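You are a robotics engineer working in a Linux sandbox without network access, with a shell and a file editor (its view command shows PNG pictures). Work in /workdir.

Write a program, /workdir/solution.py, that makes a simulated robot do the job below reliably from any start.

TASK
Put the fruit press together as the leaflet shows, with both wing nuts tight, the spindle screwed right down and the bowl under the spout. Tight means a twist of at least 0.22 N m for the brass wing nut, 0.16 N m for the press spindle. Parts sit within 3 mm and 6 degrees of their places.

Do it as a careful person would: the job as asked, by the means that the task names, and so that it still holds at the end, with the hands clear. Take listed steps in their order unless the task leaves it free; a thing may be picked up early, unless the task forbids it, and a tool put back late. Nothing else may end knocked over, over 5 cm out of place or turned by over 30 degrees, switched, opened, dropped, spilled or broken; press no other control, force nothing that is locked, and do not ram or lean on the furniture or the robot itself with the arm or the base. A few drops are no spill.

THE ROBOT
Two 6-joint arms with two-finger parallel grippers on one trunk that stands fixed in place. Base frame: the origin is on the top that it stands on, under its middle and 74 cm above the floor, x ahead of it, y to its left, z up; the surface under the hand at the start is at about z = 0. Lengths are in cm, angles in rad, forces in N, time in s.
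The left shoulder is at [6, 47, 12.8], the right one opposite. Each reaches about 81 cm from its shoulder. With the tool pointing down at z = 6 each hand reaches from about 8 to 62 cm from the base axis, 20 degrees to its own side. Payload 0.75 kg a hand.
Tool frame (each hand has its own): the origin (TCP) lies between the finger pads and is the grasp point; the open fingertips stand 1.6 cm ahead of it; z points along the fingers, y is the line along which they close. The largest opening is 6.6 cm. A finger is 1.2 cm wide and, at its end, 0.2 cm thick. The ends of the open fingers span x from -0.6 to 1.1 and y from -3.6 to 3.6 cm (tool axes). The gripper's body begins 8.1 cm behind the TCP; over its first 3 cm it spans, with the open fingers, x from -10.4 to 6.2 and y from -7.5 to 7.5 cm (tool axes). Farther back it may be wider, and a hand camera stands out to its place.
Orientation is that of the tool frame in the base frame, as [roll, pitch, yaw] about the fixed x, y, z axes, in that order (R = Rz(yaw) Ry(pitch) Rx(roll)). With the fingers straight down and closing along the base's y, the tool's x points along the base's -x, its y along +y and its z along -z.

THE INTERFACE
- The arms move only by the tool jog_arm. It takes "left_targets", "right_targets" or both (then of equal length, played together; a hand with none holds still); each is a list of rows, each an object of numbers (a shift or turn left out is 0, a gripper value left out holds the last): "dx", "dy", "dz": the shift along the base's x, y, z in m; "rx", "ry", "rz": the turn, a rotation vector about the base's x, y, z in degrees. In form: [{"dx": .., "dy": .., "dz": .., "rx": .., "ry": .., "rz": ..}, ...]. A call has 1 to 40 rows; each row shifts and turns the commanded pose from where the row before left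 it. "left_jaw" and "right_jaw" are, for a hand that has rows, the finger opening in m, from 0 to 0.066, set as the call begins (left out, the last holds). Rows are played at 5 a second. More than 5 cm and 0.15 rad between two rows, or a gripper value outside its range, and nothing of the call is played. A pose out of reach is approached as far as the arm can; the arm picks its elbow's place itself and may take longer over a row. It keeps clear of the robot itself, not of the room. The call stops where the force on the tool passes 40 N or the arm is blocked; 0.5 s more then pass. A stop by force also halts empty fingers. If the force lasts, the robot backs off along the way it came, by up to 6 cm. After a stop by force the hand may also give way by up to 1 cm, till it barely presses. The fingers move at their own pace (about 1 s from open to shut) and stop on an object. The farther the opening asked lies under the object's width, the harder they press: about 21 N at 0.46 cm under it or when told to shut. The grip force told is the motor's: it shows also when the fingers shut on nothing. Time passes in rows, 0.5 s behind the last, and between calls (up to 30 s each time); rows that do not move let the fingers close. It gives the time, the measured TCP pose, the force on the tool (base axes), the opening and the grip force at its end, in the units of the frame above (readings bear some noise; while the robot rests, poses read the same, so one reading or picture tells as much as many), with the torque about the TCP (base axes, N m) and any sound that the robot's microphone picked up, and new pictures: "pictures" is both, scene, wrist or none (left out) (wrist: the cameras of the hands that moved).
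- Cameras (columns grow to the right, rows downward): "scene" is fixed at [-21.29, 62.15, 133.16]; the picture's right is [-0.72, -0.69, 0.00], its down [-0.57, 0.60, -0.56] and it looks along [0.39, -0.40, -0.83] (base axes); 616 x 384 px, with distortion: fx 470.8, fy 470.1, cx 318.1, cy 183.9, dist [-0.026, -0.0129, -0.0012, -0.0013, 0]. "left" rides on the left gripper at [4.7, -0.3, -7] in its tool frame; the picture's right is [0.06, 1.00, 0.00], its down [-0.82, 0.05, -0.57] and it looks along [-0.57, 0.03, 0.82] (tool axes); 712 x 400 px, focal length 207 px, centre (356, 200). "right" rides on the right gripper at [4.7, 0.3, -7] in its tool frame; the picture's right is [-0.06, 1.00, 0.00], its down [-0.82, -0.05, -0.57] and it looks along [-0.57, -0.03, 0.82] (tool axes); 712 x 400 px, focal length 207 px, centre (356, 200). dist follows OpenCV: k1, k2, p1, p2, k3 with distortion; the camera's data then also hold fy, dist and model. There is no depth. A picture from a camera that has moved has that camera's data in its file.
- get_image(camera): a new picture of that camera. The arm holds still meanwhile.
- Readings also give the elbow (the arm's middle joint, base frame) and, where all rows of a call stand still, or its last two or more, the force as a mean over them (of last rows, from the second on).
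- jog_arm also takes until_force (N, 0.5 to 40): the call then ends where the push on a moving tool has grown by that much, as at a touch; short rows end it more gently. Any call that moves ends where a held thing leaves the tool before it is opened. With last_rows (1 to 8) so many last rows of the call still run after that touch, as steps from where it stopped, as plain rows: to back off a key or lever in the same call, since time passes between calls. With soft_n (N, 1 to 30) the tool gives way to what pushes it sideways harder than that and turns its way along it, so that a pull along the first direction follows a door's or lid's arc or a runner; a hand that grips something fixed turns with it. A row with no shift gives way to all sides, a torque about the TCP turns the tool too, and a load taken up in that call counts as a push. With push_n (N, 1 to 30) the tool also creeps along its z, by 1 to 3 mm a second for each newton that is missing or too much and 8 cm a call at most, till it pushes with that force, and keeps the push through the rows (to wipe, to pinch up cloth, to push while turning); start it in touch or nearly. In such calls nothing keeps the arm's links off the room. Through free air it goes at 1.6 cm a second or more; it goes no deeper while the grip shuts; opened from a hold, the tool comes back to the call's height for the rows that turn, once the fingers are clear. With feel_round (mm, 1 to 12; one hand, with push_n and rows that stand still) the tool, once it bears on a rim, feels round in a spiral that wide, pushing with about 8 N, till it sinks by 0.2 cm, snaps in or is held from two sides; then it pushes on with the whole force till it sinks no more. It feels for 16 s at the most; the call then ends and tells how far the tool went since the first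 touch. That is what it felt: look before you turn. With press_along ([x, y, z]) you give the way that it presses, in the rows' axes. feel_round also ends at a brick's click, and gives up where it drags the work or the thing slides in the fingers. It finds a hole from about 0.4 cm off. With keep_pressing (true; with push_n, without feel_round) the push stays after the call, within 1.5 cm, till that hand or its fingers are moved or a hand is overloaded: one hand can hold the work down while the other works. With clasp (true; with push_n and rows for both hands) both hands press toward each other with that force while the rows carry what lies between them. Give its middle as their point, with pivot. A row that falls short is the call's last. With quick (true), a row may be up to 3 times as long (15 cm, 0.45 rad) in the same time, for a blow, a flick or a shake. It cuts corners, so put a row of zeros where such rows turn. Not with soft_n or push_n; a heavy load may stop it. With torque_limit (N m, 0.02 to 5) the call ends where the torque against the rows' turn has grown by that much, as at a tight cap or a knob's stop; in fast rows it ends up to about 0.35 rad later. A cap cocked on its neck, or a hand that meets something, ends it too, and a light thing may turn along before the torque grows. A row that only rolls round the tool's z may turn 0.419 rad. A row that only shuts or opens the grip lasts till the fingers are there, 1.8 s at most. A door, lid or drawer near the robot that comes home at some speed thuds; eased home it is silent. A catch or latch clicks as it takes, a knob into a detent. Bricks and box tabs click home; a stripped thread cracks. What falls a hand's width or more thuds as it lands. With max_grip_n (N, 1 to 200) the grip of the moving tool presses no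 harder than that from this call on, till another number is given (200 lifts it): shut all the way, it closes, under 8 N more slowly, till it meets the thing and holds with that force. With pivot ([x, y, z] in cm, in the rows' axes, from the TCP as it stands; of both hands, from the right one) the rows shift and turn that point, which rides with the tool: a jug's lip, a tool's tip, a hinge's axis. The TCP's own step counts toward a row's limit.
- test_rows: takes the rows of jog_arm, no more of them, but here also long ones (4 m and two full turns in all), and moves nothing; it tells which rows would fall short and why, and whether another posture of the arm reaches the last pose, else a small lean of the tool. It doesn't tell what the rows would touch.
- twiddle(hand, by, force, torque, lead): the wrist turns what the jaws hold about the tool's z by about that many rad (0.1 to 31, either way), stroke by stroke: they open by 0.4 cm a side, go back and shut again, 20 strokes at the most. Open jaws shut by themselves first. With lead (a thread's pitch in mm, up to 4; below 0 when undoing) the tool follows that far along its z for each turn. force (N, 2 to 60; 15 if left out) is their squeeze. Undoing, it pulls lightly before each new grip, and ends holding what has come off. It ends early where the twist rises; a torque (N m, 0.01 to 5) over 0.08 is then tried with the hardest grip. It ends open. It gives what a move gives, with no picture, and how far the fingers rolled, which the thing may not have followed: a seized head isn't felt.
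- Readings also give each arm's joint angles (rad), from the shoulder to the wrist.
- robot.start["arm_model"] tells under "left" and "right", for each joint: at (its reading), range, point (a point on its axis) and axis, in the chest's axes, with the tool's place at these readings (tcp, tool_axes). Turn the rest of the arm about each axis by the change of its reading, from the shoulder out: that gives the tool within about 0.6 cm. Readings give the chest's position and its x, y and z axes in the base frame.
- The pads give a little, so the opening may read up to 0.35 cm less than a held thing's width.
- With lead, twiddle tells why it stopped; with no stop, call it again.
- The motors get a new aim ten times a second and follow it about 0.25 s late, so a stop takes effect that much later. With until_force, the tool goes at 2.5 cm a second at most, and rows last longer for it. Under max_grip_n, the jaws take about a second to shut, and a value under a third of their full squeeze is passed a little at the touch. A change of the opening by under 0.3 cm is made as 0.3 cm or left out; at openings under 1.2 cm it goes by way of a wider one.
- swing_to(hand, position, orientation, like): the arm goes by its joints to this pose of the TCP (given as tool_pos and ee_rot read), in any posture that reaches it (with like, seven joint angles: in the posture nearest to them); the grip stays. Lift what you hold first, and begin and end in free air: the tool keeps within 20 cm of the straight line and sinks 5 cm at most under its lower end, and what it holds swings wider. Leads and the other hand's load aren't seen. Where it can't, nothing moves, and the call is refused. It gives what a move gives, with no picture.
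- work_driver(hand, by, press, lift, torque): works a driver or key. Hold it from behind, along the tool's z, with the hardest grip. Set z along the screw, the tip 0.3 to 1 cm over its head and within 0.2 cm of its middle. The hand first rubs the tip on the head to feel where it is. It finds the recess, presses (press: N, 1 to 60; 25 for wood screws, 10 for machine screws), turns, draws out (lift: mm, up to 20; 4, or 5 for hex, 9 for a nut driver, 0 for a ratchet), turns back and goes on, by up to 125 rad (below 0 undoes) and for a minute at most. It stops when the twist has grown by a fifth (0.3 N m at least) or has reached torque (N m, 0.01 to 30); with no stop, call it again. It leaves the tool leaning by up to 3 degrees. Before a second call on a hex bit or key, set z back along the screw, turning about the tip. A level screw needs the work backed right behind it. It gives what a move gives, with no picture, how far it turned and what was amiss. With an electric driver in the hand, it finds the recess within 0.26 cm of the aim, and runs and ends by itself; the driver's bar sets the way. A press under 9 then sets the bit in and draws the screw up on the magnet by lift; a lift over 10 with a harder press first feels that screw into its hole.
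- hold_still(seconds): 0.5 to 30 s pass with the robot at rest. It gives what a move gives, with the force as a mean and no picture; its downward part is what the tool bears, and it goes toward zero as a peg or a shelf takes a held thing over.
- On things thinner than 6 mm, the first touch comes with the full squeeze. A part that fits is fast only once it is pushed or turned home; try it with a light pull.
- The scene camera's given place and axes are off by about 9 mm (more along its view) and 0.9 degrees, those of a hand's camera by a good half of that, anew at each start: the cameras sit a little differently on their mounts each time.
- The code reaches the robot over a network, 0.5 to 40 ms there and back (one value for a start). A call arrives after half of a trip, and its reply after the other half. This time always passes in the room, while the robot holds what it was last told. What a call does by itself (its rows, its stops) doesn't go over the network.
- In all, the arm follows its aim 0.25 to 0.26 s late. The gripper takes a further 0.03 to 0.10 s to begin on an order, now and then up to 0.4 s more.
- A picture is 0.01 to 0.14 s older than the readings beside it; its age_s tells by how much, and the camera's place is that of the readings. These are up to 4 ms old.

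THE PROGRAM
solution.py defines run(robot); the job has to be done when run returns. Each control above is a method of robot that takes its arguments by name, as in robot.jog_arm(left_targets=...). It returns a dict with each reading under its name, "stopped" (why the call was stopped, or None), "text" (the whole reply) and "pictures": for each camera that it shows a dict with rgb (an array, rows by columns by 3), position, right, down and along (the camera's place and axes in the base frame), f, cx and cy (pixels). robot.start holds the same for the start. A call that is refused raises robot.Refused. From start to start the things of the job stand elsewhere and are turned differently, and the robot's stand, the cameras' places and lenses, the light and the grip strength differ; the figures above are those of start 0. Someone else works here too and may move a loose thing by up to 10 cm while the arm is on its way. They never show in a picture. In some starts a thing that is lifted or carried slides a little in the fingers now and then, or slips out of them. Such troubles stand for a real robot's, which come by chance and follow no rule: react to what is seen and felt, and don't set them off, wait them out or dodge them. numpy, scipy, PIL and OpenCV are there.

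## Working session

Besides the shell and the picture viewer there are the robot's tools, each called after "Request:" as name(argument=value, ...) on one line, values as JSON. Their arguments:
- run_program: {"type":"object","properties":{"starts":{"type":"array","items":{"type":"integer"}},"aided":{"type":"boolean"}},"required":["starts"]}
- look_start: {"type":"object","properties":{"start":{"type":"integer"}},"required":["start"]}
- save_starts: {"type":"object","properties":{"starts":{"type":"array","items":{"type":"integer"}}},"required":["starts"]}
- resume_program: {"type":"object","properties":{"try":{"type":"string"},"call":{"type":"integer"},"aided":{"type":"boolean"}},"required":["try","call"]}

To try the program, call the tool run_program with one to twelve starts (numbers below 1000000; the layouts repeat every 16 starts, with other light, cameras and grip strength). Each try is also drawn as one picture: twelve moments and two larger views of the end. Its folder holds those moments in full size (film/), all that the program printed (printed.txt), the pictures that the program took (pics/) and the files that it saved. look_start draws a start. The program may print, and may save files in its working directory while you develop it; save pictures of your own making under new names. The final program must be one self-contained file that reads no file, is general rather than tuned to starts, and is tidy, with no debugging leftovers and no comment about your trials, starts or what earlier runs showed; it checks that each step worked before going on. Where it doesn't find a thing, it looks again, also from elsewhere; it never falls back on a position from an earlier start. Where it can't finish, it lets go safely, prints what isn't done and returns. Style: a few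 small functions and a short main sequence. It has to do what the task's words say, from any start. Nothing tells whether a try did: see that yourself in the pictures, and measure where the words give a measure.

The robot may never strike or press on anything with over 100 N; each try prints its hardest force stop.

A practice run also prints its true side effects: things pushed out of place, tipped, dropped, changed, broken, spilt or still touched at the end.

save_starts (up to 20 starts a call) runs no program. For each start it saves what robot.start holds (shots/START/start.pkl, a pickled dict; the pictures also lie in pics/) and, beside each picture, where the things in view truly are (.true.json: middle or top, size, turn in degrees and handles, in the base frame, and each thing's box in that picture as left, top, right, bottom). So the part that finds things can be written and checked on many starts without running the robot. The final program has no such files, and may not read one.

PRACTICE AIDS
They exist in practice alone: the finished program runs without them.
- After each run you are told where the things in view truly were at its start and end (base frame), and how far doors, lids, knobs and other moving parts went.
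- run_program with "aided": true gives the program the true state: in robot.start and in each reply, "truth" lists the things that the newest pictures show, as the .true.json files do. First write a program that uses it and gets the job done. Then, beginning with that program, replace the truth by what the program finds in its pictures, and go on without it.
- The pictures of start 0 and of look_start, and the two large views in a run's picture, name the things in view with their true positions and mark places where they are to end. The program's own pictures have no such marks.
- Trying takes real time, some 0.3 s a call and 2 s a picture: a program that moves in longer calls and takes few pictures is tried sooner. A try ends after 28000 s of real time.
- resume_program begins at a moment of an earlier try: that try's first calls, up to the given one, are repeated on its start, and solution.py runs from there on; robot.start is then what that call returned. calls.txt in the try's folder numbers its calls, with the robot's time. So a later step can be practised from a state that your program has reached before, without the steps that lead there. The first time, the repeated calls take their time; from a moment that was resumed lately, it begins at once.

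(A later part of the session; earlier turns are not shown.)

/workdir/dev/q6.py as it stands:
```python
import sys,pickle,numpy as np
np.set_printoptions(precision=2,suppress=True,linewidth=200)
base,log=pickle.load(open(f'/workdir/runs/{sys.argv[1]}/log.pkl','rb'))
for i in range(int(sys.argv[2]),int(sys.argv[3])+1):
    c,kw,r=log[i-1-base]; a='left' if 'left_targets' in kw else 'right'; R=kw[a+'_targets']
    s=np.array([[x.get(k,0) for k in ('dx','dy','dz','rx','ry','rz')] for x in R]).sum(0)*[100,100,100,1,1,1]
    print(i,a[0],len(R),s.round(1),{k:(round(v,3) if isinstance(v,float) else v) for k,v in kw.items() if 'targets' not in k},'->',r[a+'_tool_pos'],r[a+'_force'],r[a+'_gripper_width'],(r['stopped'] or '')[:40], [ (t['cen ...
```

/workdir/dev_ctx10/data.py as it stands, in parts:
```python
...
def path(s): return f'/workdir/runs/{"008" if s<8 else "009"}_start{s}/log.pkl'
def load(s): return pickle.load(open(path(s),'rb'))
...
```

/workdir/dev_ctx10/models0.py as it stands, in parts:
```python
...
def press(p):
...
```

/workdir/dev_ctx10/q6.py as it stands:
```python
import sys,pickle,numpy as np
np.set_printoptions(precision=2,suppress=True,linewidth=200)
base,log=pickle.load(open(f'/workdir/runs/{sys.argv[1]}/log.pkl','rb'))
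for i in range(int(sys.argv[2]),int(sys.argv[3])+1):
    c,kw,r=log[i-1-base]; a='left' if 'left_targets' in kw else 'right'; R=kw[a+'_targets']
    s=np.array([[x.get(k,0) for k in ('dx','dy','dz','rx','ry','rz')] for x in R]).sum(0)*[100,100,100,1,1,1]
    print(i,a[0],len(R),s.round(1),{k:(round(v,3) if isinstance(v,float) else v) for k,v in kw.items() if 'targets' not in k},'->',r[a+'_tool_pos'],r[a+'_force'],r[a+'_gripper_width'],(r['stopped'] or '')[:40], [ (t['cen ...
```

Request:
run_program(starts=[80,81,82,83,84,85,86,87,88,89,90,91], aided=true)

```text
start 80: the program ran to its end; ended at 2568 s after 1293 calls; force stops 0; side effects: none; picture: runs/045_start80/film.png
truly, at the start (base frame, cm): press stave middle [31.3, 21.2, 4.6], turned -63.0 degrees; press stave middle [33.2, 17.6, 4.6], turned -63.0 degrees; press stave middle [35.0, 14.1, 4.6], turned -63.0 degrees; press stave middle [36.9, 10.5, 4.6], turned -63.0 degrees; press stave middle [37.2, 24.2, 4.6], turned -63.0 degrees; press stave middle [39.0, 20.7, 4.6], turned -63.0 degrees; press stave middle [40.9, 17.1, 4.6], turned -63.0 degrees; press stave middle [42.7, 13.6, 4.6], turned -63.0 degrees; press hoop middle [64.4, 37.8, 0.9], turned 166.0 degrees; drain grid middle [21.8, 38.9, 0.8], turned -126.0 degrees; pressing plate middle [40.3, -36.2, 1.9], turned -7.0 degrees; packing block middle [29.8, -67.9, 1.2], turned -42.0 degrees; cross beam middle [51.3, -39.0, 1.1], turned -88.0 degrees; cider bowl middle [24.7, -40.1, 1.7], turned -91.0 degrees; brass wing nut middle [24.0, -54.7, 1.1], turned -91.0 degrees; brass wing nut middle [32.0, -55.8, 1.1], turned 142.0 degrees
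truly, at the end (base frame, cm): press stave middle [38.3, -16.3, 10.4], turned 68.0 degrees; press stave middle [38.4, -3.8, 10.4], turned -68.0 degrees; press stave middle [47.3, -12.6, 10.4], turned 157.0 degrees; press stave middle [47.3, -7.4, 10.4], turned 21.0 degrees; press stave middle [34.8, -7.4, 10.4], turned -22.0 degrees; press stave middle [34.8, -12.6, 10.4], turned -158.0 degrees; press stave middle [43.5, -16.3, 10.4], turned 113.0 degrees; press stave middle [43.5, -3.7, 10.4], turned -113.0 degrees; press hoop middle [41.0, -10.0, 13.9], turned -157.0 degrees; pressing plate middle [41.0, -10.0, 9.9], turned -11.0 degrees; packing block middle [41.0, -10.0, 13.0], turned 0.0 degrees; cross beam middle [41.0, -9.9, 17.6], turned -90.0 degrees; cider bowl middle [28.3, -10.0, 3.1], turned -74.0 degrees; brass wing nut middle [41.0, -21.8, 18.9], turned -93.0 degrees; brass wing nut middle [41.0, 1.8, 19.0], turned -134.0 degrees; press spindle middle [41.0, -9.9, 17.9], turned 63.0 degrees
done

start 81: the program ran to its end; ended at 2167 s after 1113 calls; force stops 1, the hardest at 40 N; side effects: none; picture: runs/045_start81/film.png
truly, at the start (base frame, cm): press stave middle [42.4, 32.4, 4.6], turned -105.0 degrees; press stave middle [41.4, 28.5, 4.6], turned -105.0 degrees; press stave middle [40.3, 24.7, 4.6], turned -105.0 degrees; press stave middle [39.3, 20.8, 4.6], turned -105.0 degrees; press stave middle [48.7, 30.7, 4.6], turned -105.0 degrees; press stave middle [47.7, 26.9, 4.6], turned -105.0 degrees; press stave middle [46.7, 23.0, 4.6], turned -105.0 degrees; press stave middle [45.7, 19.1, 4.6], turned -105.0 degrees; press hoop middle [47.1, 50.9, 0.9], turned -51.0 degrees; drain grid middle [18.1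, 26.7, 0.8], turned -98.0 degrees; pressing plate middle [32.1, -23.4, 1.9], turned -95.0 degrees; packing block middle [18.3, -36.0, 1.2], turned 93.0 degrees; cross beam middle [46.8, -31.1, 1.1], turned -88.0 degrees; cider bowl middle [12.2, -13.3, 1.7], turned 104.0 degrees; brass wing nut middle [24.4, -41.3, 1.1], turned 131.0 degrees; brass wing nut middle [30.7, -56.7, 1.1], turned 124.0 degrees
truly, at the end (base frame, cm): press stave middle [33.5, 6.1, 10.4], turned -67.0 degrees; press stave middle [33.5, -6.3, 10.4], turned -112.0 degrees; press stave middle [38.7, 6.3, 10.4], turned -112.0 degrees; press stave middle [38.6, -6.4, 10.4], turned -67.0 degrees; press stave middle [29.7, -2.6, 10.4], turned -157.0 degrees; press stave middle [29.7, 2.6, 10.4], turned 158.0 degrees; press stave middle [42.3, 2.6, 10.4], turned -157.0 degrees; press stave middle [42.2, -2.6, 10.4], turned -22.0 degrees; press hoop middle [36.0, -0.1, 13.9], turned -22.0 degrees; drain grid middle [36.1, -0.1, 7.2], turned -90.0 degrees; pressing plate middle [36.1, 0.1, 9.9], turned -64.0 degrees; packing block middle [36.0, 0.0, 13.0], turned -90.0 degrees; cross beam middle [36.0, 0.1, 17.6], turned 90.0 degrees; cider bowl middle [23.3, 0.0, 3.1], turned -150.0 degrees; brass wing nut middle [36.0, -11.8, 18.9], turned 107.0 degrees; press spindle middle [36.0, 0.1, 17.9], turned 76.0 degrees
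done

start 82: the program ran to its end; ended at 2218 s after 1144 calls; force stops 0; side effects: none; picture: runs/045_start82/film.png
truly, at the start (base frame, cm): press stave middle [36.8, 38.8, 4.6], turned -110.0 degrees; press stave middle [35.4, 35.1, 4.6], turned -110.0 degrees; press stave middle [34.1, 31.3, 4.6], turned -110.0 degrees; press stave middle [32.7, 27.5, 4.6], turned -110.0 degrees; press stave middle [43.0, 36.6, 4.6], turned -110.0 degrees; press stave middle [41.7, 32.8, 4.6], turned -110.0 degrees; press stave middle [40.3, 29.1, 4.6], turned -110.0 degrees; press stave middle [38.9, 25.3, 4.6], turned -110.0 degrees; press hoop middle [51.0, 56.9, 0.9], turned 123.0 degrees; drain grid middle [19.1, 28.5, 0.8], turned 27.0 degrees; pressing plate middle [58.0, 6.1, 1.9], turned -151.0 degrees; packing block middle [9.5, -30.6, 1.2], turned 104.0 degrees; cross beam middle [46.8, -29.1, 1.1], turned -94.0 degrees; cider bowl middle [28.6, -22.6, 1.7], turned 17.0 degrees; brass wing nut middle [30.5, -49.2, 1.1], turned -40.0 degrees; press spindle middle [41.0, -50.2, 1.1], turned 92.0 degrees
truly, at the end (base frame, cm): press stave middle [38.6, 11.3, 10.4], turned -112.0 degrees; press stave middle [42.2, 7.6, 10.4], turned -157.0 degrees; press stave middle [38.6, -1.3, 10.4], turned -68.0 degrees; press stave middle [42.3, 2.4, 10.4], turned 158.0 degrees; press stave middle [29.7, 7.7, 10.4], turned 158.0 degrees; press stave middle [29.7, 2.3, 10.4], turned -158.0 degrees; press stave middle [33.4, -1.3, 10.4], turned -112.0 degrees; press stave middle [33.4, 11.3, 10.4], turned -68.0 degrees; press hoop middle [35.9, 5.0, 13.9], turned 112.0 degrees; drain grid middle [36.1, 5.0, 7.2], turned -90.0 degrees;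 pressing plate middle [36.1, 5.0, 9.9], turned -151.0 degrees; packing block middle [36.1, 5.1, 13.0], turned 0.0 degrees; cross beam middle [36.1, 4.9, 17.6], turned -90.0 degrees; cider bowl middle [23.4, 5.1, 3.1], turned 18.0 degrees; brass wing nut middle [36.0, 16.8, 18.9], turned 171.0 degrees; brass wing nut middle [36.0, -6.8, 19.0], turned -5.0 degrees
done

start 83: the program ran to its end; ended at 2171 s after 1105 calls; force stops 0; side effects: none; picture: runs/045_start83/film.png
truly, at the start (base frame, cm): press stave middle [42.9, 42.6, 4.6], turned -99.0 degrees; press stave middle [42.3, 38.6, 4.6], turned -99.0 degrees; press stave middle [41.7, 34.7, 4.6], turned -99.0 degrees; press stave middle [41.0, 30.7, 4.6], turned -99.0 degrees; press stave middle [49.5, 41.5, 4.6], turned -99.0 degrees; press stave middle [48.8, 37.5, 4.6], turned -99.0 degrees; press stave middle [48.2, 33.6, 4.6], turned -99.0 degrees; press stave middle [47.5, 29.7, 4.6], turned -99.0 degrees; press hoop middle [58.6, 59.9, 0.9], turned 134.0 degrees; drain grid middle [22.7, 41.4, 0.8], turned 126.0 degrees; pressing plate middle [39.8, -13.4, 1.9], turned 19.0 degrees; packing block middle [21.5, -20.4, 1.2], turned 4.0 degrees; cross beam middle [51.7, -25.7, 1.1], turned -90.0 degrees; cider bowl middle [23.4, -11.4, 1.7], turned -138.0 degrees; brass wing nut middle [31.6, -32.4, 1.1], turned -25.0 degrees; brass wing nut middle [18.7, -34.2, 1.1], turned 20.0 degrees
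truly, at the end (base frame, cm): press stave middle [47.3, 7.5, 10.4], turned 157.0 degrees; press stave middle [43.6, 3.7, 10.4], turned -67.0 degrees; press stave middle [34.8, 7.4, 10.4], turned -157.0 degrees; press stave middle [34.7, 12.6, 10.4], turned 157.0 degrees; press stave middle [38.4, 3.7, 10.4], turned -113.0 degrees; press stave middle [43.4, 16.0, 10.4], turned -112.0 degrees; press stave middle [38.4, 16.3, 10.4], turned 113.0 degrees; press hoop middle [41.0, 9.9, 13.9], turned 157.0 degrees; drain grid middle [41.0, 10.1, 7.2], turned -90.0 degrees; pressing plate middle [41.0, 10.0, 9.9], turned 21.0 degrees; packing block middle [41.1, 10.0, 13.0], turned 90.0 degrees; cross beam middle [41.0, 9.9, 17.6], turned -90.0 degrees; cider bowl middle [28.3, 10.0, 3.1], turned -125.0 degrees; brass wing nut middle [41.0, -1.8, 19.0], turned 24.0 degrees; brass wing nut middle [41.0, 21.8, 18.9], turned 9.0 degrees; press spindle middle [41.0, 9.9, 17.9], turned 131.0 degrees
done

start 84: the program ran to its end; ended at 2318 s after 1145 calls; force stops 0; side effects: none; picture: runs/045_start84/film.png
truly, at the start (base frame, cm): press stave middle [45.9, 31.1, 4.6], turned -83.0 degrees; press stave middle [46.4, 27.1, 4.6], turned -83.0 degrees; press stave middle [46.9, 23.2, 4.6], turned -83.0 degrees; press stave middle [47.3, 19.2, 4.6], turned -83.0 degrees; press stave middle [52.5, 31.9, 4.6], turned -83.0 degrees; press stave middle [52.9, 27.9, 4.6], turned -83.0 degrees; press stave middle [53.4, 23.9, 4.6], turned -83.0 degrees; press stave middle [53.9, 20.0, 4.6], turned -83.0 degrees; press hoop middle [51.1, 47.8, 0.9], turned -171.0 degrees; drain grid middle [30.2, 25.6, 0.8], turned -137.0 degrees; pressing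 plate middle [35.8, -27.1, 1.9], turned 166.0 degrees; packing block middle [16.7, -13.3, 1.2], turned 50.0 degrees; cross beam middle [50.8, -33.4, 1.1], turned -94.0 degrees; cider bowl middle [19.8, -29.4, 1.7], turned 9.0 degrees; brass wing nut middle [29.6, -39.6, 1.1], turned -76.0 degrees; brass wing nut middle [34.2, -41.4, 1.1], turned 91.0 degrees
truly, at the end (base frame, cm): press stave middle [34.7, 2.6, 10.4], turned 158.0 degrees; press stave middle [38.4, 6.2, 10.4], turned -67.0 degrees; press stave middle [38.4, -6.3, 10.4], turned -112.0 degrees; press stave middle [47.3, -2.6, 10.4], turned 157.0 degrees; press stave middle [43.7, -6.3, 10.4], turned -67.0 degrees; press stave middle [34.7, -2.6, 10.4], turned -157.0 degrees; press stave middle [47.2, 2.6, 10.4], turned -158.0 degrees; press stave middle [43.5, 6.3, 10.4], turned -112.0 degrees; press hoop middle [41.0, 0.0, 13.9], turned -22.0 degrees; drain grid middle [41.0, 0.1, 7.2], turned 90.0 degrees; pressing plate middle [41.0, -0.1, 9.9], turned -89.0 degrees; packing block middle [41.0, 0.0, 13.0], turned 0.0 degrees; cross beam middle [41.0, -0.1, 17.6], turned -90.0 degrees; cider bowl middle [28.4, 0.0, 3.1], turned 15.0 degrees; brass wing nut middle [41.0, -11.8, 18.9], turned -23.0 degrees; brass wing nut middle [41.0, 11.8, 18.9], turned 60.0 degrees
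done

start 85: the program ran to its end; ended at 2178 s after 1111 calls; force stops 0; side effects: none; picture: runs/045_start85/film.png
truly, at the start (base frame, cm): press stave middle [36.2, 33.6, 4.6], turned -74.0 degrees; press stave middle [37.3, 29.7, 4.6], turned -74.0 degrees; press stave middle [38.4, 25.9, 4.6], turned -74.0 degrees; press stave middle [39.5, 22.0, 4.6], turned -74.0 degrees; press stave middle [42.5, 35.4, 4.6], turned -74.0 degrees; press stave middle [43.6, 31.5, 4.6], turned -74.0 degrees; press stave middle [44.7, 27.7, 4.6], turned -74.0 degrees; press stave middle [45.8, 23.9, 4.6], turned -74.0 degrees; press hoop middle [63.0, 48.1, 0.9], turned 108.0 degrees; drain grid middle [37.9, 51.2, 0.8], turned 55.0 degrees; pressing plate middle [36.0, -28.5, 1.9], turned -137.0 degrees; packing block middle [16.4, -17.6, 1.2], turned -66.0 degrees; cross beam middle [49.6, -36.7, 1.1], turned 81.0 degrees; cider bowl middle [7.5, -21.4, 1.7], turned 150.0 degrees; brass wing nut middle [20.8, -32.1, 1.1], turned -69.0 degrees; brass wing nut middle [24.2, -54.0, 1.1], turned 11.0 degrees
truly, at the end (base frame, cm): press stave middle [38.4, -6.3, 10.4], turned -113.0 degrees; press stave middle [38.4, 6.3, 10.4], turned -67.0 degrees; press stave middle [34.7, 2.5, 10.4], turned 158.0 degrees; press stave middle [47.3, 2.6, 10.4], turned -157.0 degrees; press stave middle [43.6, -6.3, 10.4], turned -67.0 degrees; press stave middle [34.7, -2.6, 10.4], turned -157.0 degrees; press stave middle [47.1, -2.6, 10.4], turned 157.0 degrees; press stave middle [43.6, 6.3, 10.4], turned -112.0 degrees; press hoop middle [41.1, 0.0, 13.9], turned 23.0 degrees; drain grid middle [41.0, 0.0, 7.2], turned -90.0 degrees; pressing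 plate middle [41.0, 0.0, 9.9], turned -137.0 degrees; packing block middle [41.0, 0.0, 13.0], turned -90.0 degrees; cross beam middle [41.0, 0.0, 17.6], turned 90.0 degrees; cider bowl middle [28.3, 0.0, 3.1], turned 15.0 degrees; brass wing nut middle [41.0, -11.8, 18.9], turned -171.0 degrees; brass wing nut middle [41.0, 11.8, 18.9], turned 78.0 degrees
done

start 86: the program ran to its end; ended at 2165 s after 1101 calls; force stops 0; side effects: none; picture: runs/045_start86/film.png
truly, at the start (base frame, cm): press stave middle [42.3, 43.7, 4.6], turned -95.0 degrees; press stave middle [41.9, 39.7, 4.6], turned -95.0 degrees; press stave middle [41.5, 35.7, 4.6], turned -95.0 degrees; press stave middle [41.2, 31.7, 4.6], turned -95.0 degrees; press stave middle [48.8, 43.1, 4.6], turned -95.0 degrees; press stave middle [48.5, 39.1, 4.6], turned -95.0 degrees; press stave middle [48.1, 35.1, 4.6], turned -95.0 degrees; press stave middle [47.8, 31.2, 4.6], turned -95.0 degrees; press hoop middle [32.9, 60.2, 0.9], turned -87.0 degrees; drain grid middle [23.8, 42.9, 0.8], turned -28.0 degrees; pressing plate middle [40.9, -13.0, 1.9], turned -176.0 degrees; packing block middle [25.3, -23.6, 1.2], turned 125.0 degrees; cross beam middle [51.0, -22.0, 1.1], turned -90.0 degrees; cider bowl middle [22.8, -6.1, 1.7], turned 46.0 degrees; brass wing nut middle [28.3, -16.0, 1.1], turned 19.0 degrees; brass wing nut middle [25.3, -34.4, 1.1], turned 40.0 degrees
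truly, at the end (base frame, cm): press stave middle [34.7, 7.5, 10.4], turned -157.0 degrees; press stave middle [34.7, 12.5, 10.4], turned 157.0 degrees; press stave middle [47.3, 7.4, 10.4], turned 158.0 degrees; press stave middle [38.4, 3.8, 10.4], turned -112.0 degrees; press stave middle [43.6, 16.3, 10.4], turned -112.0 degrees; press stave middle [43.6, 3.7, 10.4], turned 113.0 degrees; press stave middle [38.4, 16.3, 10.4], turned -67.0 degrees; press hoop middle [41.0, 10.1, 13.9], turned -67.0 degrees; drain grid middle [41.1, 10.1, 7.2], turned -90.0 degrees; pressing plate middle [41.1, 10.0, 9.9], turned -173.0 degrees; packing block middle [41.0, 10.0, 13.0], turned 180.0 degrees; cross beam middle [41.0, 10.0, 17.6], turned -90.0 degrees; cider bowl middle [28.3, 10.0, 3.1], turned 165.0 degrees; brass wing nut middle [41.0, -1.8, 19.0], turned 32.0 degrees; press spindle middle [41.0, 10.0, 17.9], turned -117.0 degrees; screw holder middle [40.1, -38.4, 1.5], turned -127.0 degrees
done

start 87: the program ran to its end; ended at 2381 s after 1182 calls; force stops 0; side effects: none; picture: runs/045_start87/film.png
truly, at the start (base frame, cm): press stave middle [40.6, 46.7, 4.6], turned -96.0 degrees; press stave middle [40.2, 42.7, 4.6], turned -96.0 degrees; press stave middle [39.8, 38.8, 4.6], turned -96.0 degrees; press stave middle [39.3, 34.8, 4.6], turned -96.0 degrees; press stave middle [47.2, 46.0, 4.6], turned -96.0 degrees; press stave middle [46.8, 42.0, 4.6], turned -96.0 degrees; press stave middle [46.3, 38.1, 4.6], turned -96.0 degrees; press stave middle [45.9, 34.1, 4.6], turned -96.0 degrees; press hoop middle [14.2, 26.0, 0.9], turned 179.0 degrees; drain grid middle [21.5, 54.9, 0.8], turned -42.0 degrees; pressing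 plate middle [42.3, -16.1, 1.9], turned -95.0 degrees; packing block middle [24.6, -50.1, 1.2], turned -135.0 degrees; cross beam middle [51.8, -23.1, 1.1], turned -90.0 degrees; cider bowl middle [30.0, -16.8, 1.7], turned -110.0 degrees; brass wing nut middle [42.0, -26.7, 1.1], turned 76.0 degrees; brass wing nut middle [27.9, -37.8, 1.1], turned 128.0 degrees
truly, at the end (base frame, cm): press stave middle [34.7, 12.7, 10.4], turned 158.0 degrees; press stave middle [38.5, 16.3, 10.4], turned -67.0 degrees; press stave middle [34.7, 7.5, 10.4], turned -158.0 degrees; press stave middle [47.3, 12.6, 10.4], turned -158.0 degrees; press stave middle [43.7, 16.3, 10.4], turned -112.0 degrees; press stave middle [38.4, 3.8, 10.4], turned -112.0 degrees; press stave middle [43.6, 3.6, 10.4], turned 113.0 degrees; press stave middle [47.3, 7.4, 10.4], turned 158.0 degrees; press hoop middle [40.9, 10.0, 13.9], turned -157.0 degrees; pressing plate middle [41.1, 10.1, 9.9], turned -83.0 degrees; packing block middle [41.0, 9.9, 13.0], turned -90.0 degrees; cross beam middle [41.0, 10.1, 17.6], turned 90.0 degrees; cider bowl middle [28.3, 10.0, 3.1], turned -102.0 degrees; brass wing nut middle [41.0, 21.8, 18.9], turned 16.0 degrees; brass wing nut middle [41.0, -1.8, 19.0], turned -153.0 degrees; press spindle middle [41.0, 10.1, 17.9], turned -123.0 degrees
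done

start 88: the program ran to its end; ended at 2474 s after 1265 calls; force stops 0; side effects: none; picture: runs/045_start88/film.png
truly, at the start (base frame, cm): press stave middle [37.8, 20.8, 4.6], turned -87.0 degrees; press stave middle [38.0, 16.9, 4.6], turned -87.0 degrees; press stave middle [38.2, 12.9, 4.6], turned -87.0 degrees; press stave middle [38.4, 8.9, 4.6], turned -87.0 degrees; press stave middle [44.4, 21.2, 4.6], turned -87.0 degrees; press stave middle [44.6, 17.2, 4.6], turned -87.0 degrees; press stave middle [44.8, 13.2, 4.6], turned -87.0 degrees; press stave middle [45.0, 9.2, 4.6], turned -87.0 degrees; press hoop middle [55.1, 36.4, 0.9], turned -22.0 degrees; drain grid middle [19.3, 26.4, 0.8], turned -139.0 degrees; pressing plate middle [16.7, -27.7, 1.9], turned 45.0 degrees; packing block middle [32.2, -69.8, 1.2], turned 92.0 degrees; cross beam middle [50.7, -39.5, 1.1], turned -85.0 degrees; cider bowl middle [28.6, -44.0, 1.7], turned 179.0 degrees; brass wing nut middle [34.7, -53.7, 1.1], turned -133.0 degrees; brass wing nut middle [51.9, -67.4, 1.1], turned 87.0 degrees
truly, at the end (base frame, cm): press stave middle [47.3, -12.6, 10.4], turned 157.0 degrees; press stave middle [34.7, -7.4, 10.4], turned 157.0 degrees; press stave middle [34.8, -12.6, 10.4], turned -157.0 degrees; press stave middle [47.3, -7.4, 10.4], turned 22.0 degrees; press stave middle [38.4, -16.2, 10.4], turned 67.0 degrees; press stave middle [38.4, -3.7, 10.4], turned 113.0 degrees; press stave middle [43.5, -3.7, 10.4], turned -112.0 degrees; press hoop middle [41.0, -10.1, 13.9], turned -23.0 degrees; pressing plate middle [41.0, -10.0, 9.9], turned 45.0 degrees; packing block middle [41.0, -9.9, 13.0], turned 90.0 degrees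; cross beam middle [41.0, -10.1, 17.6], turned 90.0 degrees; cider bowl middle [28.3, -10.0, 3.1], turned -134.0 degrees; brass wing nut middle [41.0, 1.8, 19.0], turned -137.0 degrees; brass wing nut middle [41.0, -21.8, 18.9], turned 15.0 degrees; screw holder middle [41.5, -56.5, 1.5], turned -90.0 degrees
done

start 89: the program ran to its end; ended at 2421 s after 1267 calls; force stops 0; side effects: none; picture: runs/045_start89/film.png
truly, at the start (base frame, cm): press stave middle [37.8, 31.2, 4.6], turned -88.0 degrees; press stave middle [37.9, 27.2, 4.6], turned -88.0 degrees; press stave middle [38.0, 23.2, 4.6], turned -88.0 degrees; press stave middle [38.1, 19.2, 4.6], turned -88.0 degrees; press stave middle [44.4, 31.4, 4.6], turned -88.0 degrees; press stave middle [44.5, 27.4, 4.6], turned -88.0 degrees; press stave middle [44.6, 23.4, 4.6], turned -88.0 degrees; press stave middle [44.7, 19.4, 4.6], turned -88.0 degrees; press hoop middle [56.1, 48.7, 0.9], turned 38.0 degrees; drain grid middle [18.7, 35.1, 0.8], turned -127.0 degrees; pressing plate middle [39.5, -24.7, 1.9], turned -68.0 degrees; packing block middle [19.6, -33.2, 1.2], turned -90.0 degrees; cross beam middle [51.7, -31.7, 1.1], turned -94.0 degrees; cider bowl middle [22.2, -19.9, 1.7], turned -90.0 degrees; brass wing nut middle [43.4, -36.4, 1.1], turned 100.0 degrees; brass wing nut middle [35.3, -56.0, 1.1], turned -49.0 degrees
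truly, at the end (base frame, cm): press stave middle [43.6, -6.3, 10.4], turned -67.0 degrees; press stave middle [38.4, -6.3, 10.4], turned -112.0 degrees; press stave middle [34.7, -2.6, 10.4], turned -157.0 degrees; press stave middle [47.2, 2.6, 10.4], turned -158.0 degrees; press stave middle [43.7, 6.3, 10.4], turned -112.0 degrees; press stave middle [38.4, 6.3, 10.4], turned -67.0 degrees; press stave middle [34.9, 2.5, 10.4], turned 157.0 degrees; press stave middle [47.3, -2.6, 10.4], turned -22.0 degrees; press hoop middle [41.2, 0.0, 13.9], turned 23.0 degrees; drain grid middle [41.2, -0.1, 7.2], turned 90.0 degrees; pressing plate middle [41.1, -0.1, 9.9], turned -67.0 degrees; packing block middle [41.1, -0.1, 13.0], turned 180.0 degrees; cross beam middle [41.0, 0.0, 17.6], turned -90.0 degrees; cider bowl middle [28.4, 0.1, 3.1], turned -97.0 degrees; brass wing nut middle [41.0, 11.8, 18.9], turned 48.0 degrees; brass wing nut middle [41.0, -11.8, 18.9], turned 22.0 degrees
done

start 90: the program ran to its end; ended at 2300 s after 1133 calls; force stops 0; side effects: none; picture: runs/045_start90/film.png
truly, at the start (base frame, cm): press stave middle [33.7, 25.9, 4.6], turned -57.0 degrees; press stave middle [35.8, 22.6, 4.6], turned -57.0 degrees; press stave middle [38.0, 19.2, 4.6], turned -57.0 degrees; press stave middle [40.1, 15.8, 4.6], turned -57.0 degrees; press stave middle [39.2, 29.5, 4.6], turned -57.0 degrees; press stave middle [41.4, 26.1, 4.6], turned -57.0 degrees; press stave middle [43.5, 22.8, 4.6], turned -57.0 degrees; press stave middle [45.7, 19.4, 4.6], turned -57.0 degrees; press hoop middle [7.5, 20.1, 0.9], turned -9.0 degrees; drain grid middle [31.6, 50.0, 0.8], turned 37.0 degrees; pressing plate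 middle [29.1, -29.5, 1.9], turned -107.0 degrees; packing block middle [28.2, -62.2, 1.2], turned -178.0 degrees; cross beam middle [46.8, -35.7, 1.1], turned -92.0 degrees; cider bowl middle [8.0, -29.0, 1.7], turned 0.0 degrees; brass wing nut middle [19.4, -33.7, 1.1], turned 90.0 degrees; press spindle middle [29.9, -52.4, 3.6], turned -55.0 degrees
truly, at the end (base frame, cm): press stave middle [38.6, -11.3, 10.4], turned -67.0 degrees; press stave middle [29.7, -2.4, 10.4], turned 158.0 degrees; press stave middle [33.4, -11.2, 10.4], turned -113.0 degrees; press stave middle [42.3, -7.6, 10.4], turned -22.0 degrees; press stave middle [38.6, 1.3, 10.4], turned -112.0 degrees; press stave middle [29.7, -7.7, 10.4], turned -157.0 degrees; press stave middle [33.4, 1.3, 10.4], turned -67.0 degrees; press stave middle [42.3, -2.4, 10.4], turned -158.0 degrees; press hoop middle [36.0, -4.9, 13.9], turned -22.0 degrees; drain grid middle [36.0, -5.0, 7.2], turned -90.0 degrees; pressing plate middle [36.1, -4.9, 9.9], turned -103.0 degrees; packing block middle [36.1, -4.9, 13.0], turned -180.0 degrees; cross beam middle [35.9, -5.0, 17.6], turned -90.0 degrees; cider bowl middle [23.2, -4.9, 3.1], turned 150.0 degrees; brass wing nut middle [36.0, -16.8, 19.0], turned 9.0 degrees; brass wing nut middle [36.0, 6.8, 18.9], turned -139.0 degrees
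done

start 91: the program ran to its end; ended at 2371 s after 1227 calls; force stops 1, the hardest at 40 N; side effects: none; picture: runs/045_start91/film.png
truly, at the start (base frame, cm): press stave middle [33.3, 35.3, 4.6], turned -87.0 degrees; press stave middle [33.5, 31.3, 4.6], turned -87.0 degrees; press stave middle [33.7, 27.3, 4.6], turned -87.0 degrees; press stave middle [33.9, 23.3, 4.6], turned -87.0 degrees; press stave middle [39.9, 35.6, 4.6], turned -87.0 degrees; press stave middle [40.1, 31.6, 4.6], turned -87.0 degrees; press stave middle [40.3, 27.6, 4.6], turned -87.0 degrees; press stave middle [40.5, 23.6, 4.6], turned -87.0 degrees; press hoop middle [42.8, 53.8, 0.9], turned -172.0 degrees; drain grid middle [8.7, 21.8, 0.8], turned -171.0 degrees; pressing plate middle [33.0, -16.1, 1.9], turned -144.0 degrees; packing block middle [39.7, -32.3, 1.2], turned -95.0 degrees; cross beam middle [45.9, -25.8, 1.1], turned -89.0 degrees; cider bowl middle [13.9, -20.7, 1.7], turned -84.0 degrees; brass wing nut middle [21.6, -28.1, 1.1], turned -15.0 degrees; brass wing nut middle [17.5, -37.5, 1.1], turned -132.0 degrees
truly, at the end (base frame, cm): press stave middle [42.3, 2.4, 10.4], turned 158.0 degrees; press stave middle [33.4, -1.2, 10.4], turned -112.0 degrees; press stave middle [42.2, 7.6, 10.4], turned -158.0 degrees; press stave middle [29.8, 2.4, 10.4], turned -157.0 degrees; press stave middle [38.6, -1.3, 10.4], turned -67.0 degrees; press stave middle [29.7, 7.6, 10.4], turned 158.0 degrees; press stave middle [38.6, 11.2, 10.4], turned -113.0 degrees; press stave middle [33.4, 11.3, 10.4], turned 112.0 degrees; press hoop middle [36.0, 5.0, 13.9], turned -157.0 degrees; drain grid middle [36.0, 4.9, 7.2],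 turned -90.0 degrees; pressing plate middle [36.0, 4.9, 9.9], turned -100.0 degrees; packing block middle [36.1, 4.9, 13.0], turned 0.0 degrees; cross beam middle [35.9, 5.1, 17.6], turned -90.0 degrees; cider bowl middle [23.3, 5.0, 3.1], turned -34.0 degrees; brass wing nut middle [36.0, -6.8, 18.9], turned 23.0 degrees; brass wing nut middle [36.0, 16.8, 18.9], turned -168.0 degrees
done
```

```bash
cd /workdir/dev; N=10 python rep.py 045; cat > v3.py <<'EOF'
"""true offsets of the staves (mm radial, tangential, tilt) at the last sighting, and their history: v3.py RUNGLOB [hist]"""
import sys,pickle,glob,numpy as np
sys.path.insert(0,'/workdir/dev'); import job
for d in sorted(glob.glob(f'/workdir/runs/{sys.argv[1]}*')):
    base,log=pickle.load(open(d+'/log.pkl','rb'))
    p=pickle.load(open(d+'/surveyed.pkl','rb'))[1].press.T[:2,3]; c0=np.array([31+5*round((p[0]-31)/5),5*round(p[1]/5)])
    H={}
    for i,(c,kw,r) in enumerate(log):
        for t in r.get('truth') or []:
            o=np.array(t['centre'][:2])-c0
            if 'stave' in t['name'] and 'rack' not in t['name'] and 10.2<t['centre'][2]<10.6 and 6<np.hypot(*o)<7.6:
                a=np.degrees(np.arctan2(o[1],o[0]))%360; k=int(a//45); da=np.radians(a-22.5-45*k)
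                v=(round((np.hypot(*o)*np.cos(da)-6.8)*10),round(np.hypot(*o)*np.sin(da)*10),int(t['tilt']))
                h=H.setdefault(k,[])
                if not h or h[-1][1]!=v: h.append((i+1,v))
    print(d[-11:],' '.join('%d,%d t%d'%H[k][-1][1]+' |' for k in sorted(H)))
    if sys.argv[2:]:
        for k in sorted(H): print('  ',k,H[k])
EOF
python v3.py 045_start83 h; python v3.py 04[45]
```

```text
045_start80 grl16 R8 R8 plR8(2) blR8(2) stl8 R16w(2) R32(2) l0 R0 L32 l8 R8 l8 R8(3) l8 R8 l8 R8 hol8 l8 R8(2) beR8 nuR24 s15 R8 s14 spR26 s13 boR16
   52 grid MISHAP the fingers missed the grid T [14.8 9.9 0.8] y-60 t0 f0.0
   60 grid RELOCATE grid [13.73 10.21 0.78] t0 T [14.8 9.9 0.8] y-60 t0 f0.0
   73 grid SLID [0.22 0.57 0.57 0.5 ] [ 0. 0. 6.3 0.3 -0.7 0.3] hang -2.2 t2
   550 hoop MISHAP stopped in row 19 (left hand): the held thing left the tool T [57.5 31.3 0.9] y179 t0 f0.0
   556 hoop RELOCATE hoop [56.22 32.19 0.85] t0 T [57.5 31.3 0.9] y179 t0 f0.0
   617 hoop CENTRE [0.03 0.02] -15.83 right [-7.11 -2.95 14.47]
045_start81 grL8(2) plR8(2) blR32 stL32w L16 l0 R0 L0 L8 L8 L24 L8 hoL8 beR8(2) nuR8 s14 R40 s14 spR20 R20 s12 boL24
   373 hoop CENTRE [-0.01 0.24] -18.81 left [-2.47 5.96 14.47]
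   387 hoop CENTRE [-0.16 0.35] -19.99 left [-2.47 5.96 14.47]
   395 hoop CENTRE [-0.1 0.22] -19.98 left [-2.47 5.96 14.47]
   406 hoop CENTRE [-0.09 0.22] -19.99 left [-2.47 5.96 14.47]
   414 hoop CENTRE [-0.12 0.32] -19.99 left [-2.47 5.96 14.47]
   422 hoop CENTRE [ 0.03 -0.09] -19.97 right [ 2.47 -5.96 14.47]
   878 spindle !! '' stopped in row 3 (right hand): the force on the tool passed its limit at 40 N (the readings are from after the stop) []
   878 spindle MISHAP stopped in row 3 (right hand): the force on the tool passed its limit at 40 N (the readings are from after the stop) 
   881 spindle SLID [0.43 0.47 0.48 0.41] [-1.1 -0.1 3.6 0.1 -6.2 -0.7] 
045_start82 grL8 plL24(2) L9(3) blR24 stL16w L24 L16(2) L0 L8 L8 L8 L0 hoL8 ber8 L24(3) nuR8 s14 r8 L8(2) s14 spR5(3) s12 boR16
   81 plate MISHAP not in place
   90 plate REFIT plate 1 0.68 0.79 [-0.1 0.2 0.3 0.5 0.3 0.3] T [36. 4.7 9.9] y-136 t0 f8.0
   90 plate RELOCATE plate [35.36 4.85 9.91] t0 T [36. 4.7 9.9] y-136 t0 f8.0
   415 hoop CENTRE [-0.11 0. ] -18.49 left [-5.96 2.47 14.47]
   939 spindle SLID [0.47 0.66 0.48 0.59] [-0.1 -0. 0.1 0.3 -7.2 -0.1] hang -2.7 t1
   952 spindle SLID [0.45 0.64 0.45 0.59] [-0.2 0. -0.6 0.1 -6.9 -0. ] hang -2.7 t1
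045_start83 grL16(3) plR40 blL32 stL16w(2) L24 L0 L8(2) L8(2) L8 L8 L24 hoL8 ber8 L8 nuR24 s15 r0 L8(2) s14 spR25 s13 boL24(2)
   374 hoop CENTRE [-0.05 -0.09] -19.84 left [-2.47 -5.96 14.47]
045_start84 grL16 plR16 blR24 stL16 L8w L32w l8 R24(2) L24(2) L16 L32(2) L8 L8(2) hoL8 beR32 R32 nuR8 s15 r8 L8(2) s14 spR28 s13 boR24
   134 stave MISHAP the fingers missed the stave T [53.9 20. 4.6] y-83 t0 f0.6
   138 stave REFIT stave 1 0.7 0.76 [-0.5 -0.4 0.1 -0.1 0.2 -0.1] T [53.9 20. 4.6] y-83 t0 f0.6
   138 stave RELOCATE stave [53.83 20.41 4.61] t0 T [53.9 20. 4.6] y-83 t0 f0.6
   436 hoop CENTRE [0.01 0.04] -18.83 left [ 2.47 5.96 14.47]
   452 beam MISHAP stopped in row 7 (right hand): the held thing left the tool T [ 51.3 -33.2 1.1] y-95 t0 f0.0
   458 beam RELOCATE beam [ 51.62 -32.8 1.11] t0 T [ 51.3 -33.2 1.1] y-95 t0 f0.0
   542 nut MISHAP fork stuck [ 0.4 -9. 11.4 2.8 3.7 151.8] [-12. -12.4 -18.5]
   545 nut MISHAP fork stuck [ 10.2 -9.3 14. -6.9 -4.2 -162.9] [-12.6 -14.5 -26. ]
   548 nut MISHAP fork stuck [ 17.9 -2.3 13.5 -8.4 0.1 -117.4] [ -5.2 -5.7 -27.9]
045_start85 grL16 plR16 blR24(2) stL32w L16(2) L24(2) l8 R24(2) L16 L8 L8 L32 hoL8 L8 beR32 nuR8 s14 r8 L8(2) s14 spR5 s13 boR24(2)
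   385 hoop MISHAP stopped in row 9 (left hand): the held thing left the tool T [62.7 48.9 0.9] y108 t0 f0.0
   391 hoop RELOCATE hoop [62.85 48.91 0.85] t0 T [62.7 48.9 0.9] y108 t0 f0.0
   417 hoop CENTRE [ 0.36 -0.13] -15.98 left [-7.11 2.95 14.47]
   431 hoop CENTRE [ 0.19 -0.06] -15.9 left [-7.11 2.95 14.47]
   442 hoop CENTRE [ 0.11 -0.04] -15.99 left [-7.11 2.95 14.47]
045_start86 grL8(3) plR40(3) blL48 stL16w L32 L0 L8 L8 L8 L8 L8 hoL8 ber8 L24 nuR24(2) s15 r8 L8 s15 spR48(4) s12 boL24
   369 hoop CENTRE [0.05 0.11] -19.95 left [ 2.47 5.96 14.47]
045_start87 grL8(2) plR40 blr0 L8 stL16w(2) L24 L0 L8 L8 L8(2) L8(2) L8 hoL8 ber0 L8 L8(2) nuR24 s15 r0 L0(3) s14 spR47(2) s12 boR24
   422 hoop CENTRE [-0.09 0.06] -19.69 left [-5.96 2.47 14.47]
   457 beam MISHAP the fingers missed the beam T [14.9 0.1 1.1] y-91 t0 f0.0
   466 beam RELOCATE beam [15.12 0.16 1.11] t0 T [14.9 0.1 1.1] y-91 t0 f0.0
045_start88 grl8 R8(2) plR8(2) blR8 stl8w R16w R48 l8 R0 L32 l8 R8 l8 R8 l8 R8(3) l8 R8 hol8 R8 beR8 nuR24 s15 R8 s15 spR5 s13 boR24(3)
   559 hoop CENTRE [-0.02 -0.11] -19.51 right [-2.47 -5.96 14.47]
045_start89 grL16 L16(2) plR16(2) blR16(2) stL16(2) L32w L24 l16 R24 L8(13) L8 L16 L32(2) hoL8 beR16(2) nuR8 s15 r8 L8(2) s14 spR29 s14 boR24
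   28 grid MISHAP stopped in row 7 (left hand): the held thing left the tool T [18.9 34.9 0.8] y-127 t0 f0.0
   34 grid RELOCATE grid [17.97 35.07 0.78] t0 T [18.9 34.9 0.8] y-127 t0 f0.0
   519 hoop CENTRE [-0.2 0.17] -19.1 left [-5.96 2.47 14.47]
   528 hoop CENTRE [0.15 0.02] -15.33 right [-7.11 -2.95 14.47]
045_start90 grL16 l8 L16(2) plR8 R9 blR8 stL16 L24(2) L8 l16 R0 l16 R8 L24 L16(2) l16 R8 hoL16 beR8(2) nuR0 s14 r16 L16 s14 spR16 s13 boR24
   22 grid MISHAP the grid is not where it was T [23.6 54.7 0.8] y38 t0 f0.0
   26 grid RELOCATE grid [24.88 54.18 0.78] t0 T [23.6 54.7 0.8] y38 t0 f0.0
   104 plate MISHAP not in place
   114 plate REFIT plate 1 0.66 0.77 [ 0.2 -0. 0.3 -0.4 0.1 -1.8] T [36. -5.2 9.9] y-104 t0 f8.0
   114 plate RELOCATE plate [36.41 -5.97 9.94] t0 T [36. -5.2 9.9] y-104 t0 f8.0
   481 hoop CENTRE [-0.02 0.11] -19.24 right [-2.47 5.96 14.54]
045_start91 grL8 plR16 blR24(2) stL16w L24(2) L16(2) L0 L8 L8 L8(3) L24 L16(2) hoL8(2) ber0 L16 nuR8(2) s15 r8 L8(6) s14 spR11(5) s12 boR24 L32
   33 grid SLID [0.24 0.61 0.61 0.54] [ 0.4 -0.1 6.8 -0.2 -0.7 -0.2] hang -2.2 t1
   343 stave MISHAP the fingers missed the stave T [33.7 23.4 4.6] y-87 t0 f0.6
   347 stave REFIT stave 1 0.68 0.56 [-2.5 -0.6 0. -0.1 -0.2 -0.2] T [33.7 23.4 4.6] y-87 t0 f0.6
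   347 stave RELOCATE stave [33.65 22.8 4.6 ] t0 T [33.7 23.4 4.6] y-87 t0 f0.6
   416 hoop CENTRE [ 0.04 -0. ] -17.78 left [ 5.96 2.47 14.47]
   954 spindle !! '' stopped in row 2 (right hand): the force on the tool passed its limit at 40 N (the readings are from after the stop) []
   958 spindle SLID [0.31 0.57 0.24 0.52] [ 0.6 0.3 -0.4 -0.1 3.8 -6.7] 
   970 spindle SLID [0.34 0.57 0.25 0.51] [ 0.7 0.3 0.8 -0.4 1.1 -7. ] 
   1184 bowl MISHAP stopped in row 8 (right hand): the held thing left the tool T [ 14.8 -20.2 1.7] y-88 t0 f0.0
   1194 bowl RELOCATE bowl [ 14.33 -20.54 1.66] t0 T [ 14.8 -20.2 1.7] y-88 t0 f0.0
045_start83 0,0 t0 | -3,1 t6 | 0,0 t0 | 0,0 t0 | -1,0 t0 | 0,0 t0 | 0,0 t0 | 0,1 t0 |
   0 [(298, (0, 0, 0))]
   1 [(201, (0, 1, 1)), (202, (0, 0, 0)), (372, (-3, 1, 6))]
   2 [(324, (1, 1, 0)), (372, (0, 0, 0))]
   3 [(269, (0, 0, 0))]
   4 [(347, (0, 1, 0)), (348, (-1, 0, 0))]
   5 [(237, (0, 0, 0))]
   6 [(145, (0, 0, 0))]
   7 [(176, (-1, 0, 1)), (177, (0, 1, 0))]
044_start64 0,-1 t0 | -1,0 t0 | 0,0 t0 | 0,0 t0 | 1,1 t0 | 0,0 t0 | 0,0 t0 | 0,0 t0 |
044_start65 -1,0 t0 | 1,0 t0 | 0,0 t0 | -1,0 t0 | 0,0 t0 | 0,0 t0 | 0,0 t0 | 1,-1 t0 |
044_start66 1,1 t0 | 0,0 t0 | 0,0 t0 | 1,-1 t0 | 0,0 t0 | 0,0 t0 | 0,0 t0 | 0,0 t0 |
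044_start67 -1,0 t0 | 0,0 t0 | 1,1 t0 | 0,0 t1 | 1,1 t0 | 1,-1 t0 | 0,-1 t0 | 0,0 t0 |
044_start68 0,0 t0 | 0,0 t0 | 0,0 t0 | 0,1 t1 | 1,1 t0 | 0,1 t0 | 0,0 t0 | 0,-1 t1 |
044_start69 -1,0 t0 | 0,0 t0 | 1,1 t0 | 1,-1 t0 | 1,1 t0 | 1,0 t0 | 0,0 t1 | 0,-1 t0 |
044_start70 0,0 t0 | 1,-1 t0 | 0,-1 t0 | 0,0 t0 | 0,-1 t0 | 0,0 t0 | 0,-1 t0 | 0,1 t0 |
044_start72 0,-1 t0 | 0,0 t0 | -1,0 t0 | 0,0 t0 | 0,0 t0 | 0,0 t0 | 0,0 t0 | 0,0 t0 |
044_start73 0,0 t0 | 0,0 t0 | 0,0 t0 | -1,1 t0 | 0,0 t0 | 0,0 t0 | 0,0 t0 | 0,0 t0 |
044_start74 -1,0 t0 | 0,0 t0 | 0,0 t0 | 0,0 t0 | 0,-1 t0 | 0,0 t0 | 0,0 t0 | -1,0 t0 |
044_start75 0,0 t0 | -1,0 t0 | 0,0 t0 | 0,0 t0 | -1,0 t0 | -1,0 t0 | 0,0 t0 | 0,0 t0 |
044_start76 -1,0 t0 | 0,0 t1 | 0,0 t0 | 0,0 t0 | -1,0 t0 | 0,0 t0 | 0,0 t0 | 0,0 t0 |
045_start80 0,0 t0 | 0,1 t0 | -1,0 t0 | -1,0 t0 | -1,0 t0 | 1,-1 t0 | 0,-1 t0 | 0,0 t0 |
045_start81 0,0 t0 | 1,-1 t0 | -2,0 t3 | 0,0 t0 | 0,0 t0 | 0,1 t0 | 1,0 t1 | -1,0 t1 |
045_start82 -1,0 t2 | 0,0 t0 | 0,0 t0 | 1,-1 t0 | 1,1 t0 | 0,0 t0 | 0,0 t0 | 0,0 t0 |
045_start83 0,0 t0 | -3,1 t6 | 0,0 t0 | 0,0 t0 | -1,0 t0 | 0,0 t0 | 0,0 t0 | 0,1 t0 |
045_start84 -1,0 t0 | 0,1 t0 | -1,0 t0 | 0,0 t0 | 0,0 t0 | 0,0 t0 | 1,1 t0 | 0,0 t0 |
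045_start85 0,0 t0 | 0,0 t0 | 0,0 t0 | 0,1 t0 | 0,0 t0 | 0,0 t0 | 0,0 t0 | -2,-1 t2 |
045_start86 -1,0 t0 | 0,0 t0 | 0,0 t0 | 0,1 t0 | 0,-1 t0 | -1,0 t0 | 0,0 t0 | 0,0 t0 |
045_start87 0,0 t0 | 1,-1 t0 | 0,-1 t0 | 1,-1 t0 | 0,-1 t0 | -1,0 t0 | 1,0 t0 | 0,0 t0 |
045_start88 0,0 t0 | 0,1 t0 | 0,0 t0 | 0,0 t0 | -1,0 t0 | -1,0 t0 | 0,0 t0 | 0,0 t0 |
045_start89 -1,0 t0 | 1,-1 t0 | 0,0 t0 | -2,0 t3 | 0,0 t1 | 0,0 t0 | 0,0 t0 | 0,0 t0 |
045_start90 0,0 t0 | 0,0 t0 | 0,0 t0 | 0,0 t0 | 1,1 t0 | -1,0 t0 | 0,0 t0 | 0,0 t0 |
045_start91 -1,0 t0 | -1,0 t0 | 0,0 t0 | 0,0 t0 | -1,0 t0 | -1,0 t0 | 0,0 t0 | 0,0 t0 |
```

```bash
cd /workdir/dev; grep -n -i -A12 "def hoop\|hoop=" parts.py | head -50; grep -n -i "stave" parts.py | head; awk -F'[][]' '$2>=349 && $2<=376' /workdir/runs/045_start83/notes.txt | cut -c1-190; python q6.py /workdir/runs/045_start83 366 375 hoop 2>&1 | cut -c1-220
```

```text
47:    hoop=ring(6.7 * OCTAGON, 7.85 * OCTAGON, 1.4, 1.7, BLACK, 8, 22.5, smooth=False)
48-    + ring(7.5 * OCTAGON, 7.85 * OCTAGON, 0, 1.4, BLACK, 8, 22.5, smooth=False, rims=(1, 0)),
49-    beam=box(27, 3, 0, 1.35, RED) + rod(1.45, 1.45, 1.35, 2.2, BRASS) + bore(0.89, 1.35, 2.2, BRASS, n=24)
50-    + both(lambda T: bore(0.46, 0, 1.35, RED, T @ at(POST))),
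51-    nut=rod(0.92, 0.92, 0, 1.17, BRASS, n=20) + bore(0.43, 0, 1.17, BRASS)
52-    + both(lambda T: solid(np.c_[WING, [-0.25] * 5], np.c_[WING, [0.25] * 5], BRASS, T @ turn('x', 90))),
53-    spindle=rod(0.7, 0.7, 0, 4.95, STEEL, n=16, rims=(1, 0)) + rod(1.1, 1.1, 4.95, 7, STEEL)
54-    + rod(1.1, 0.9, 7, 7.2, STEEL, rims=(0, 1)) + rod(0.6, 0.6, -4.2, 4.2, BLACK, at(z=6.2) @ turn('y', 90), 16),
55-    bowl=rod(2.03, 2.63, 0, 0.87, CLAY, rims=(1, 0)) + rod(2.63, 2.77, 0.87, 1.98, CLAY, rims=(0, 0))
56-    + rod(2.77, 2.8, 1.98, 3.3, CLAY, rims=(0, 1)) + rod(2.51, 2.51, 3, 3.31, STEEL, rims=(0, 1), seams=False),
57-    rack=box(17, 13.25, 0, 2.2, WOOD),
58-    stand=box(6, 6, 0, 3, WOOD) + box(1.6, 1.6, 0, 3.01, WOOD, hollow=True, rims=(0, 1), seams=False))
59-SOLIDS['leaflet'] = sum((box(18 - k / 2, 43, 0, k + 1, STEEL, at(9 + k / 4)) for k in range(27)), [])
--
76:    hoop=[seats(45, z=13, yaw=22.5)], beam=[seats(180, z=SHOULDER, yaw=90)],
77-    nut=[seats(15, y=side * POST, z=18.65) for side in (-1, 1)], spindle=[seats(15, z=18.3)],
78-    bowl=[seats(15, MAT, z=BOARD)])
79-
80-FINGER_TIP = np.array([[0.85, 0.02, 1.54], [0.85, 0.06, 1.54], [-0.29, 0.06, 1.54], [-0.29, 0.02, 1.54]])
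81-FINGER_ROOT = np.array([[1.84, 0.42, -3], [1.84, 1.83, -3], [-1.77, 1.88, -3], [-1.77, 0.42, -3]])
82-
83-
84-def fingers(width):
85-    solids = []
86-    for side in (1, -1):
87-        root, tip = (((section + [0, width / 2, 0]) * [1, side, 1])[::side] for section in (FINGER_ROOT, FINGER_TIP))
88-        solids += solid(root, tip, BLACK, rims=(0, 1))
46:    stave=box(1.2, 4.4, 0.12, 7.88, WOOD),
63:SOLIDS['staves'] = SOLIDS['rack'] + sum((box(1.2, 4.4, 1.6, 8, WOOD, T) for T in SLOTS), [])
75:    stave=[[at(yaw=22.5 + 45 * k) @ T for T in seats(180, POCKET_RING, z=FLOOR)] for k in range(8)],
[350] press 0.65 [-0.3 -0.2  0.3 -0.  -0.  -0. ]
[350] measure stave 0.66 [-6.28 -2.63  6.45] 22.89 0.57 T [-6.2 -2.6 10.4] y-157 t0 f6.4
[350] KEPT stave7
[350] PLAN hoop 4.01 left 1.15 tilt 8 [ 0.  0. 13.] up1.0 True
[350] travel left [0.9, 2.3] 29
[352] spot hoop 0.6 [ 0.1 -1.3 -0.9 -0.1  0.1  0. ]
[354] spot hoop 0.63 [-0.2 -0.2 -0.9 -0.   0.2 -0.1]
[358] at grasp [ 0.4  0.3  1.9 -0.1  0.  -0.1] [-5.4 -2.1  0.4]
[360] width 1.1
[362] held [0.52 0.49 0.49 0.43] [ 0.  -0.  -0.3 -0.7 -0.1  0.1] hang -2.1 t2
[362] travel left [0.2, 2.5, 3.1, 1.1] 42
[365] SLID [0.44 0.42 0.49 0.42] [-0.3  0.1  0.8 -2.4 -0.2 -0.2] hang -2.5 t3
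[365] press 0.56 [-0.  -0.2  1.5  0.   0.2 -0.1]
[367] hover [-1.   1.  -2.8  0.3  0.5 -0.4] T [-0.1  0.  16. ] y157 t1 f15.0
[368] held [0.55 0.53 0.46 0.46] [-0.1  0.   0.  -0.  -0.   0. ] hang -2.2 t1
[368] press 0.6 [-0.   0.4  0.9  0.1  0.2 -0. ]
[370] hover [-0.   0.1 -0.5  0.2 -0.4 -0.1] T [ 0.  -0.1 15.6] y157 t1 f14.6
[371] lower 0.8 [-0.5 -0.9 11.3 -0.1 -0.5 -0.1] [ 0.4 -0.7 -1.1] T [-0.1 -0.1 15. ] y157 t0 f14.1
[374] press 0.6 [ 0.1  0.5  0.8 -0.   0.3 -0.1]
[374] measure hoop 0.6 [-0.05 -0.09 12.98] 22.41 0.37 T [ 0.  -0.1 13.9] y157 t0 f13.0
[374] CENTRE [-0.05 -0.09] -19.84 left [-2.47 -5.96 14.47]
[374] KEPT hoop0
[374] PLAN beam 8.14 right 3 tilt 8 [ 12.  -10.5   0. ] up1.0 False
[374] travel left [2.7, 2.7] 13
[375] travel right [2.1, 2.1] 18
Traceback (most recent call last):
  File "/workdir/dev/q6.py", line 3, in <module>
    base,log=pickle.load(open(f'/workdir/runs/{sys.argv[1]}/log.pkl','rb'))
                         ~~~~^^^^^^^^^^^^^^^^^^^^^^^^^^^^^^^^^^^^^^^^^^^^^
FileNotFoundError: [Errno 2] No such file or directory: '/workdir/runs//workdir/runs/045_start83/log.pkl'
```

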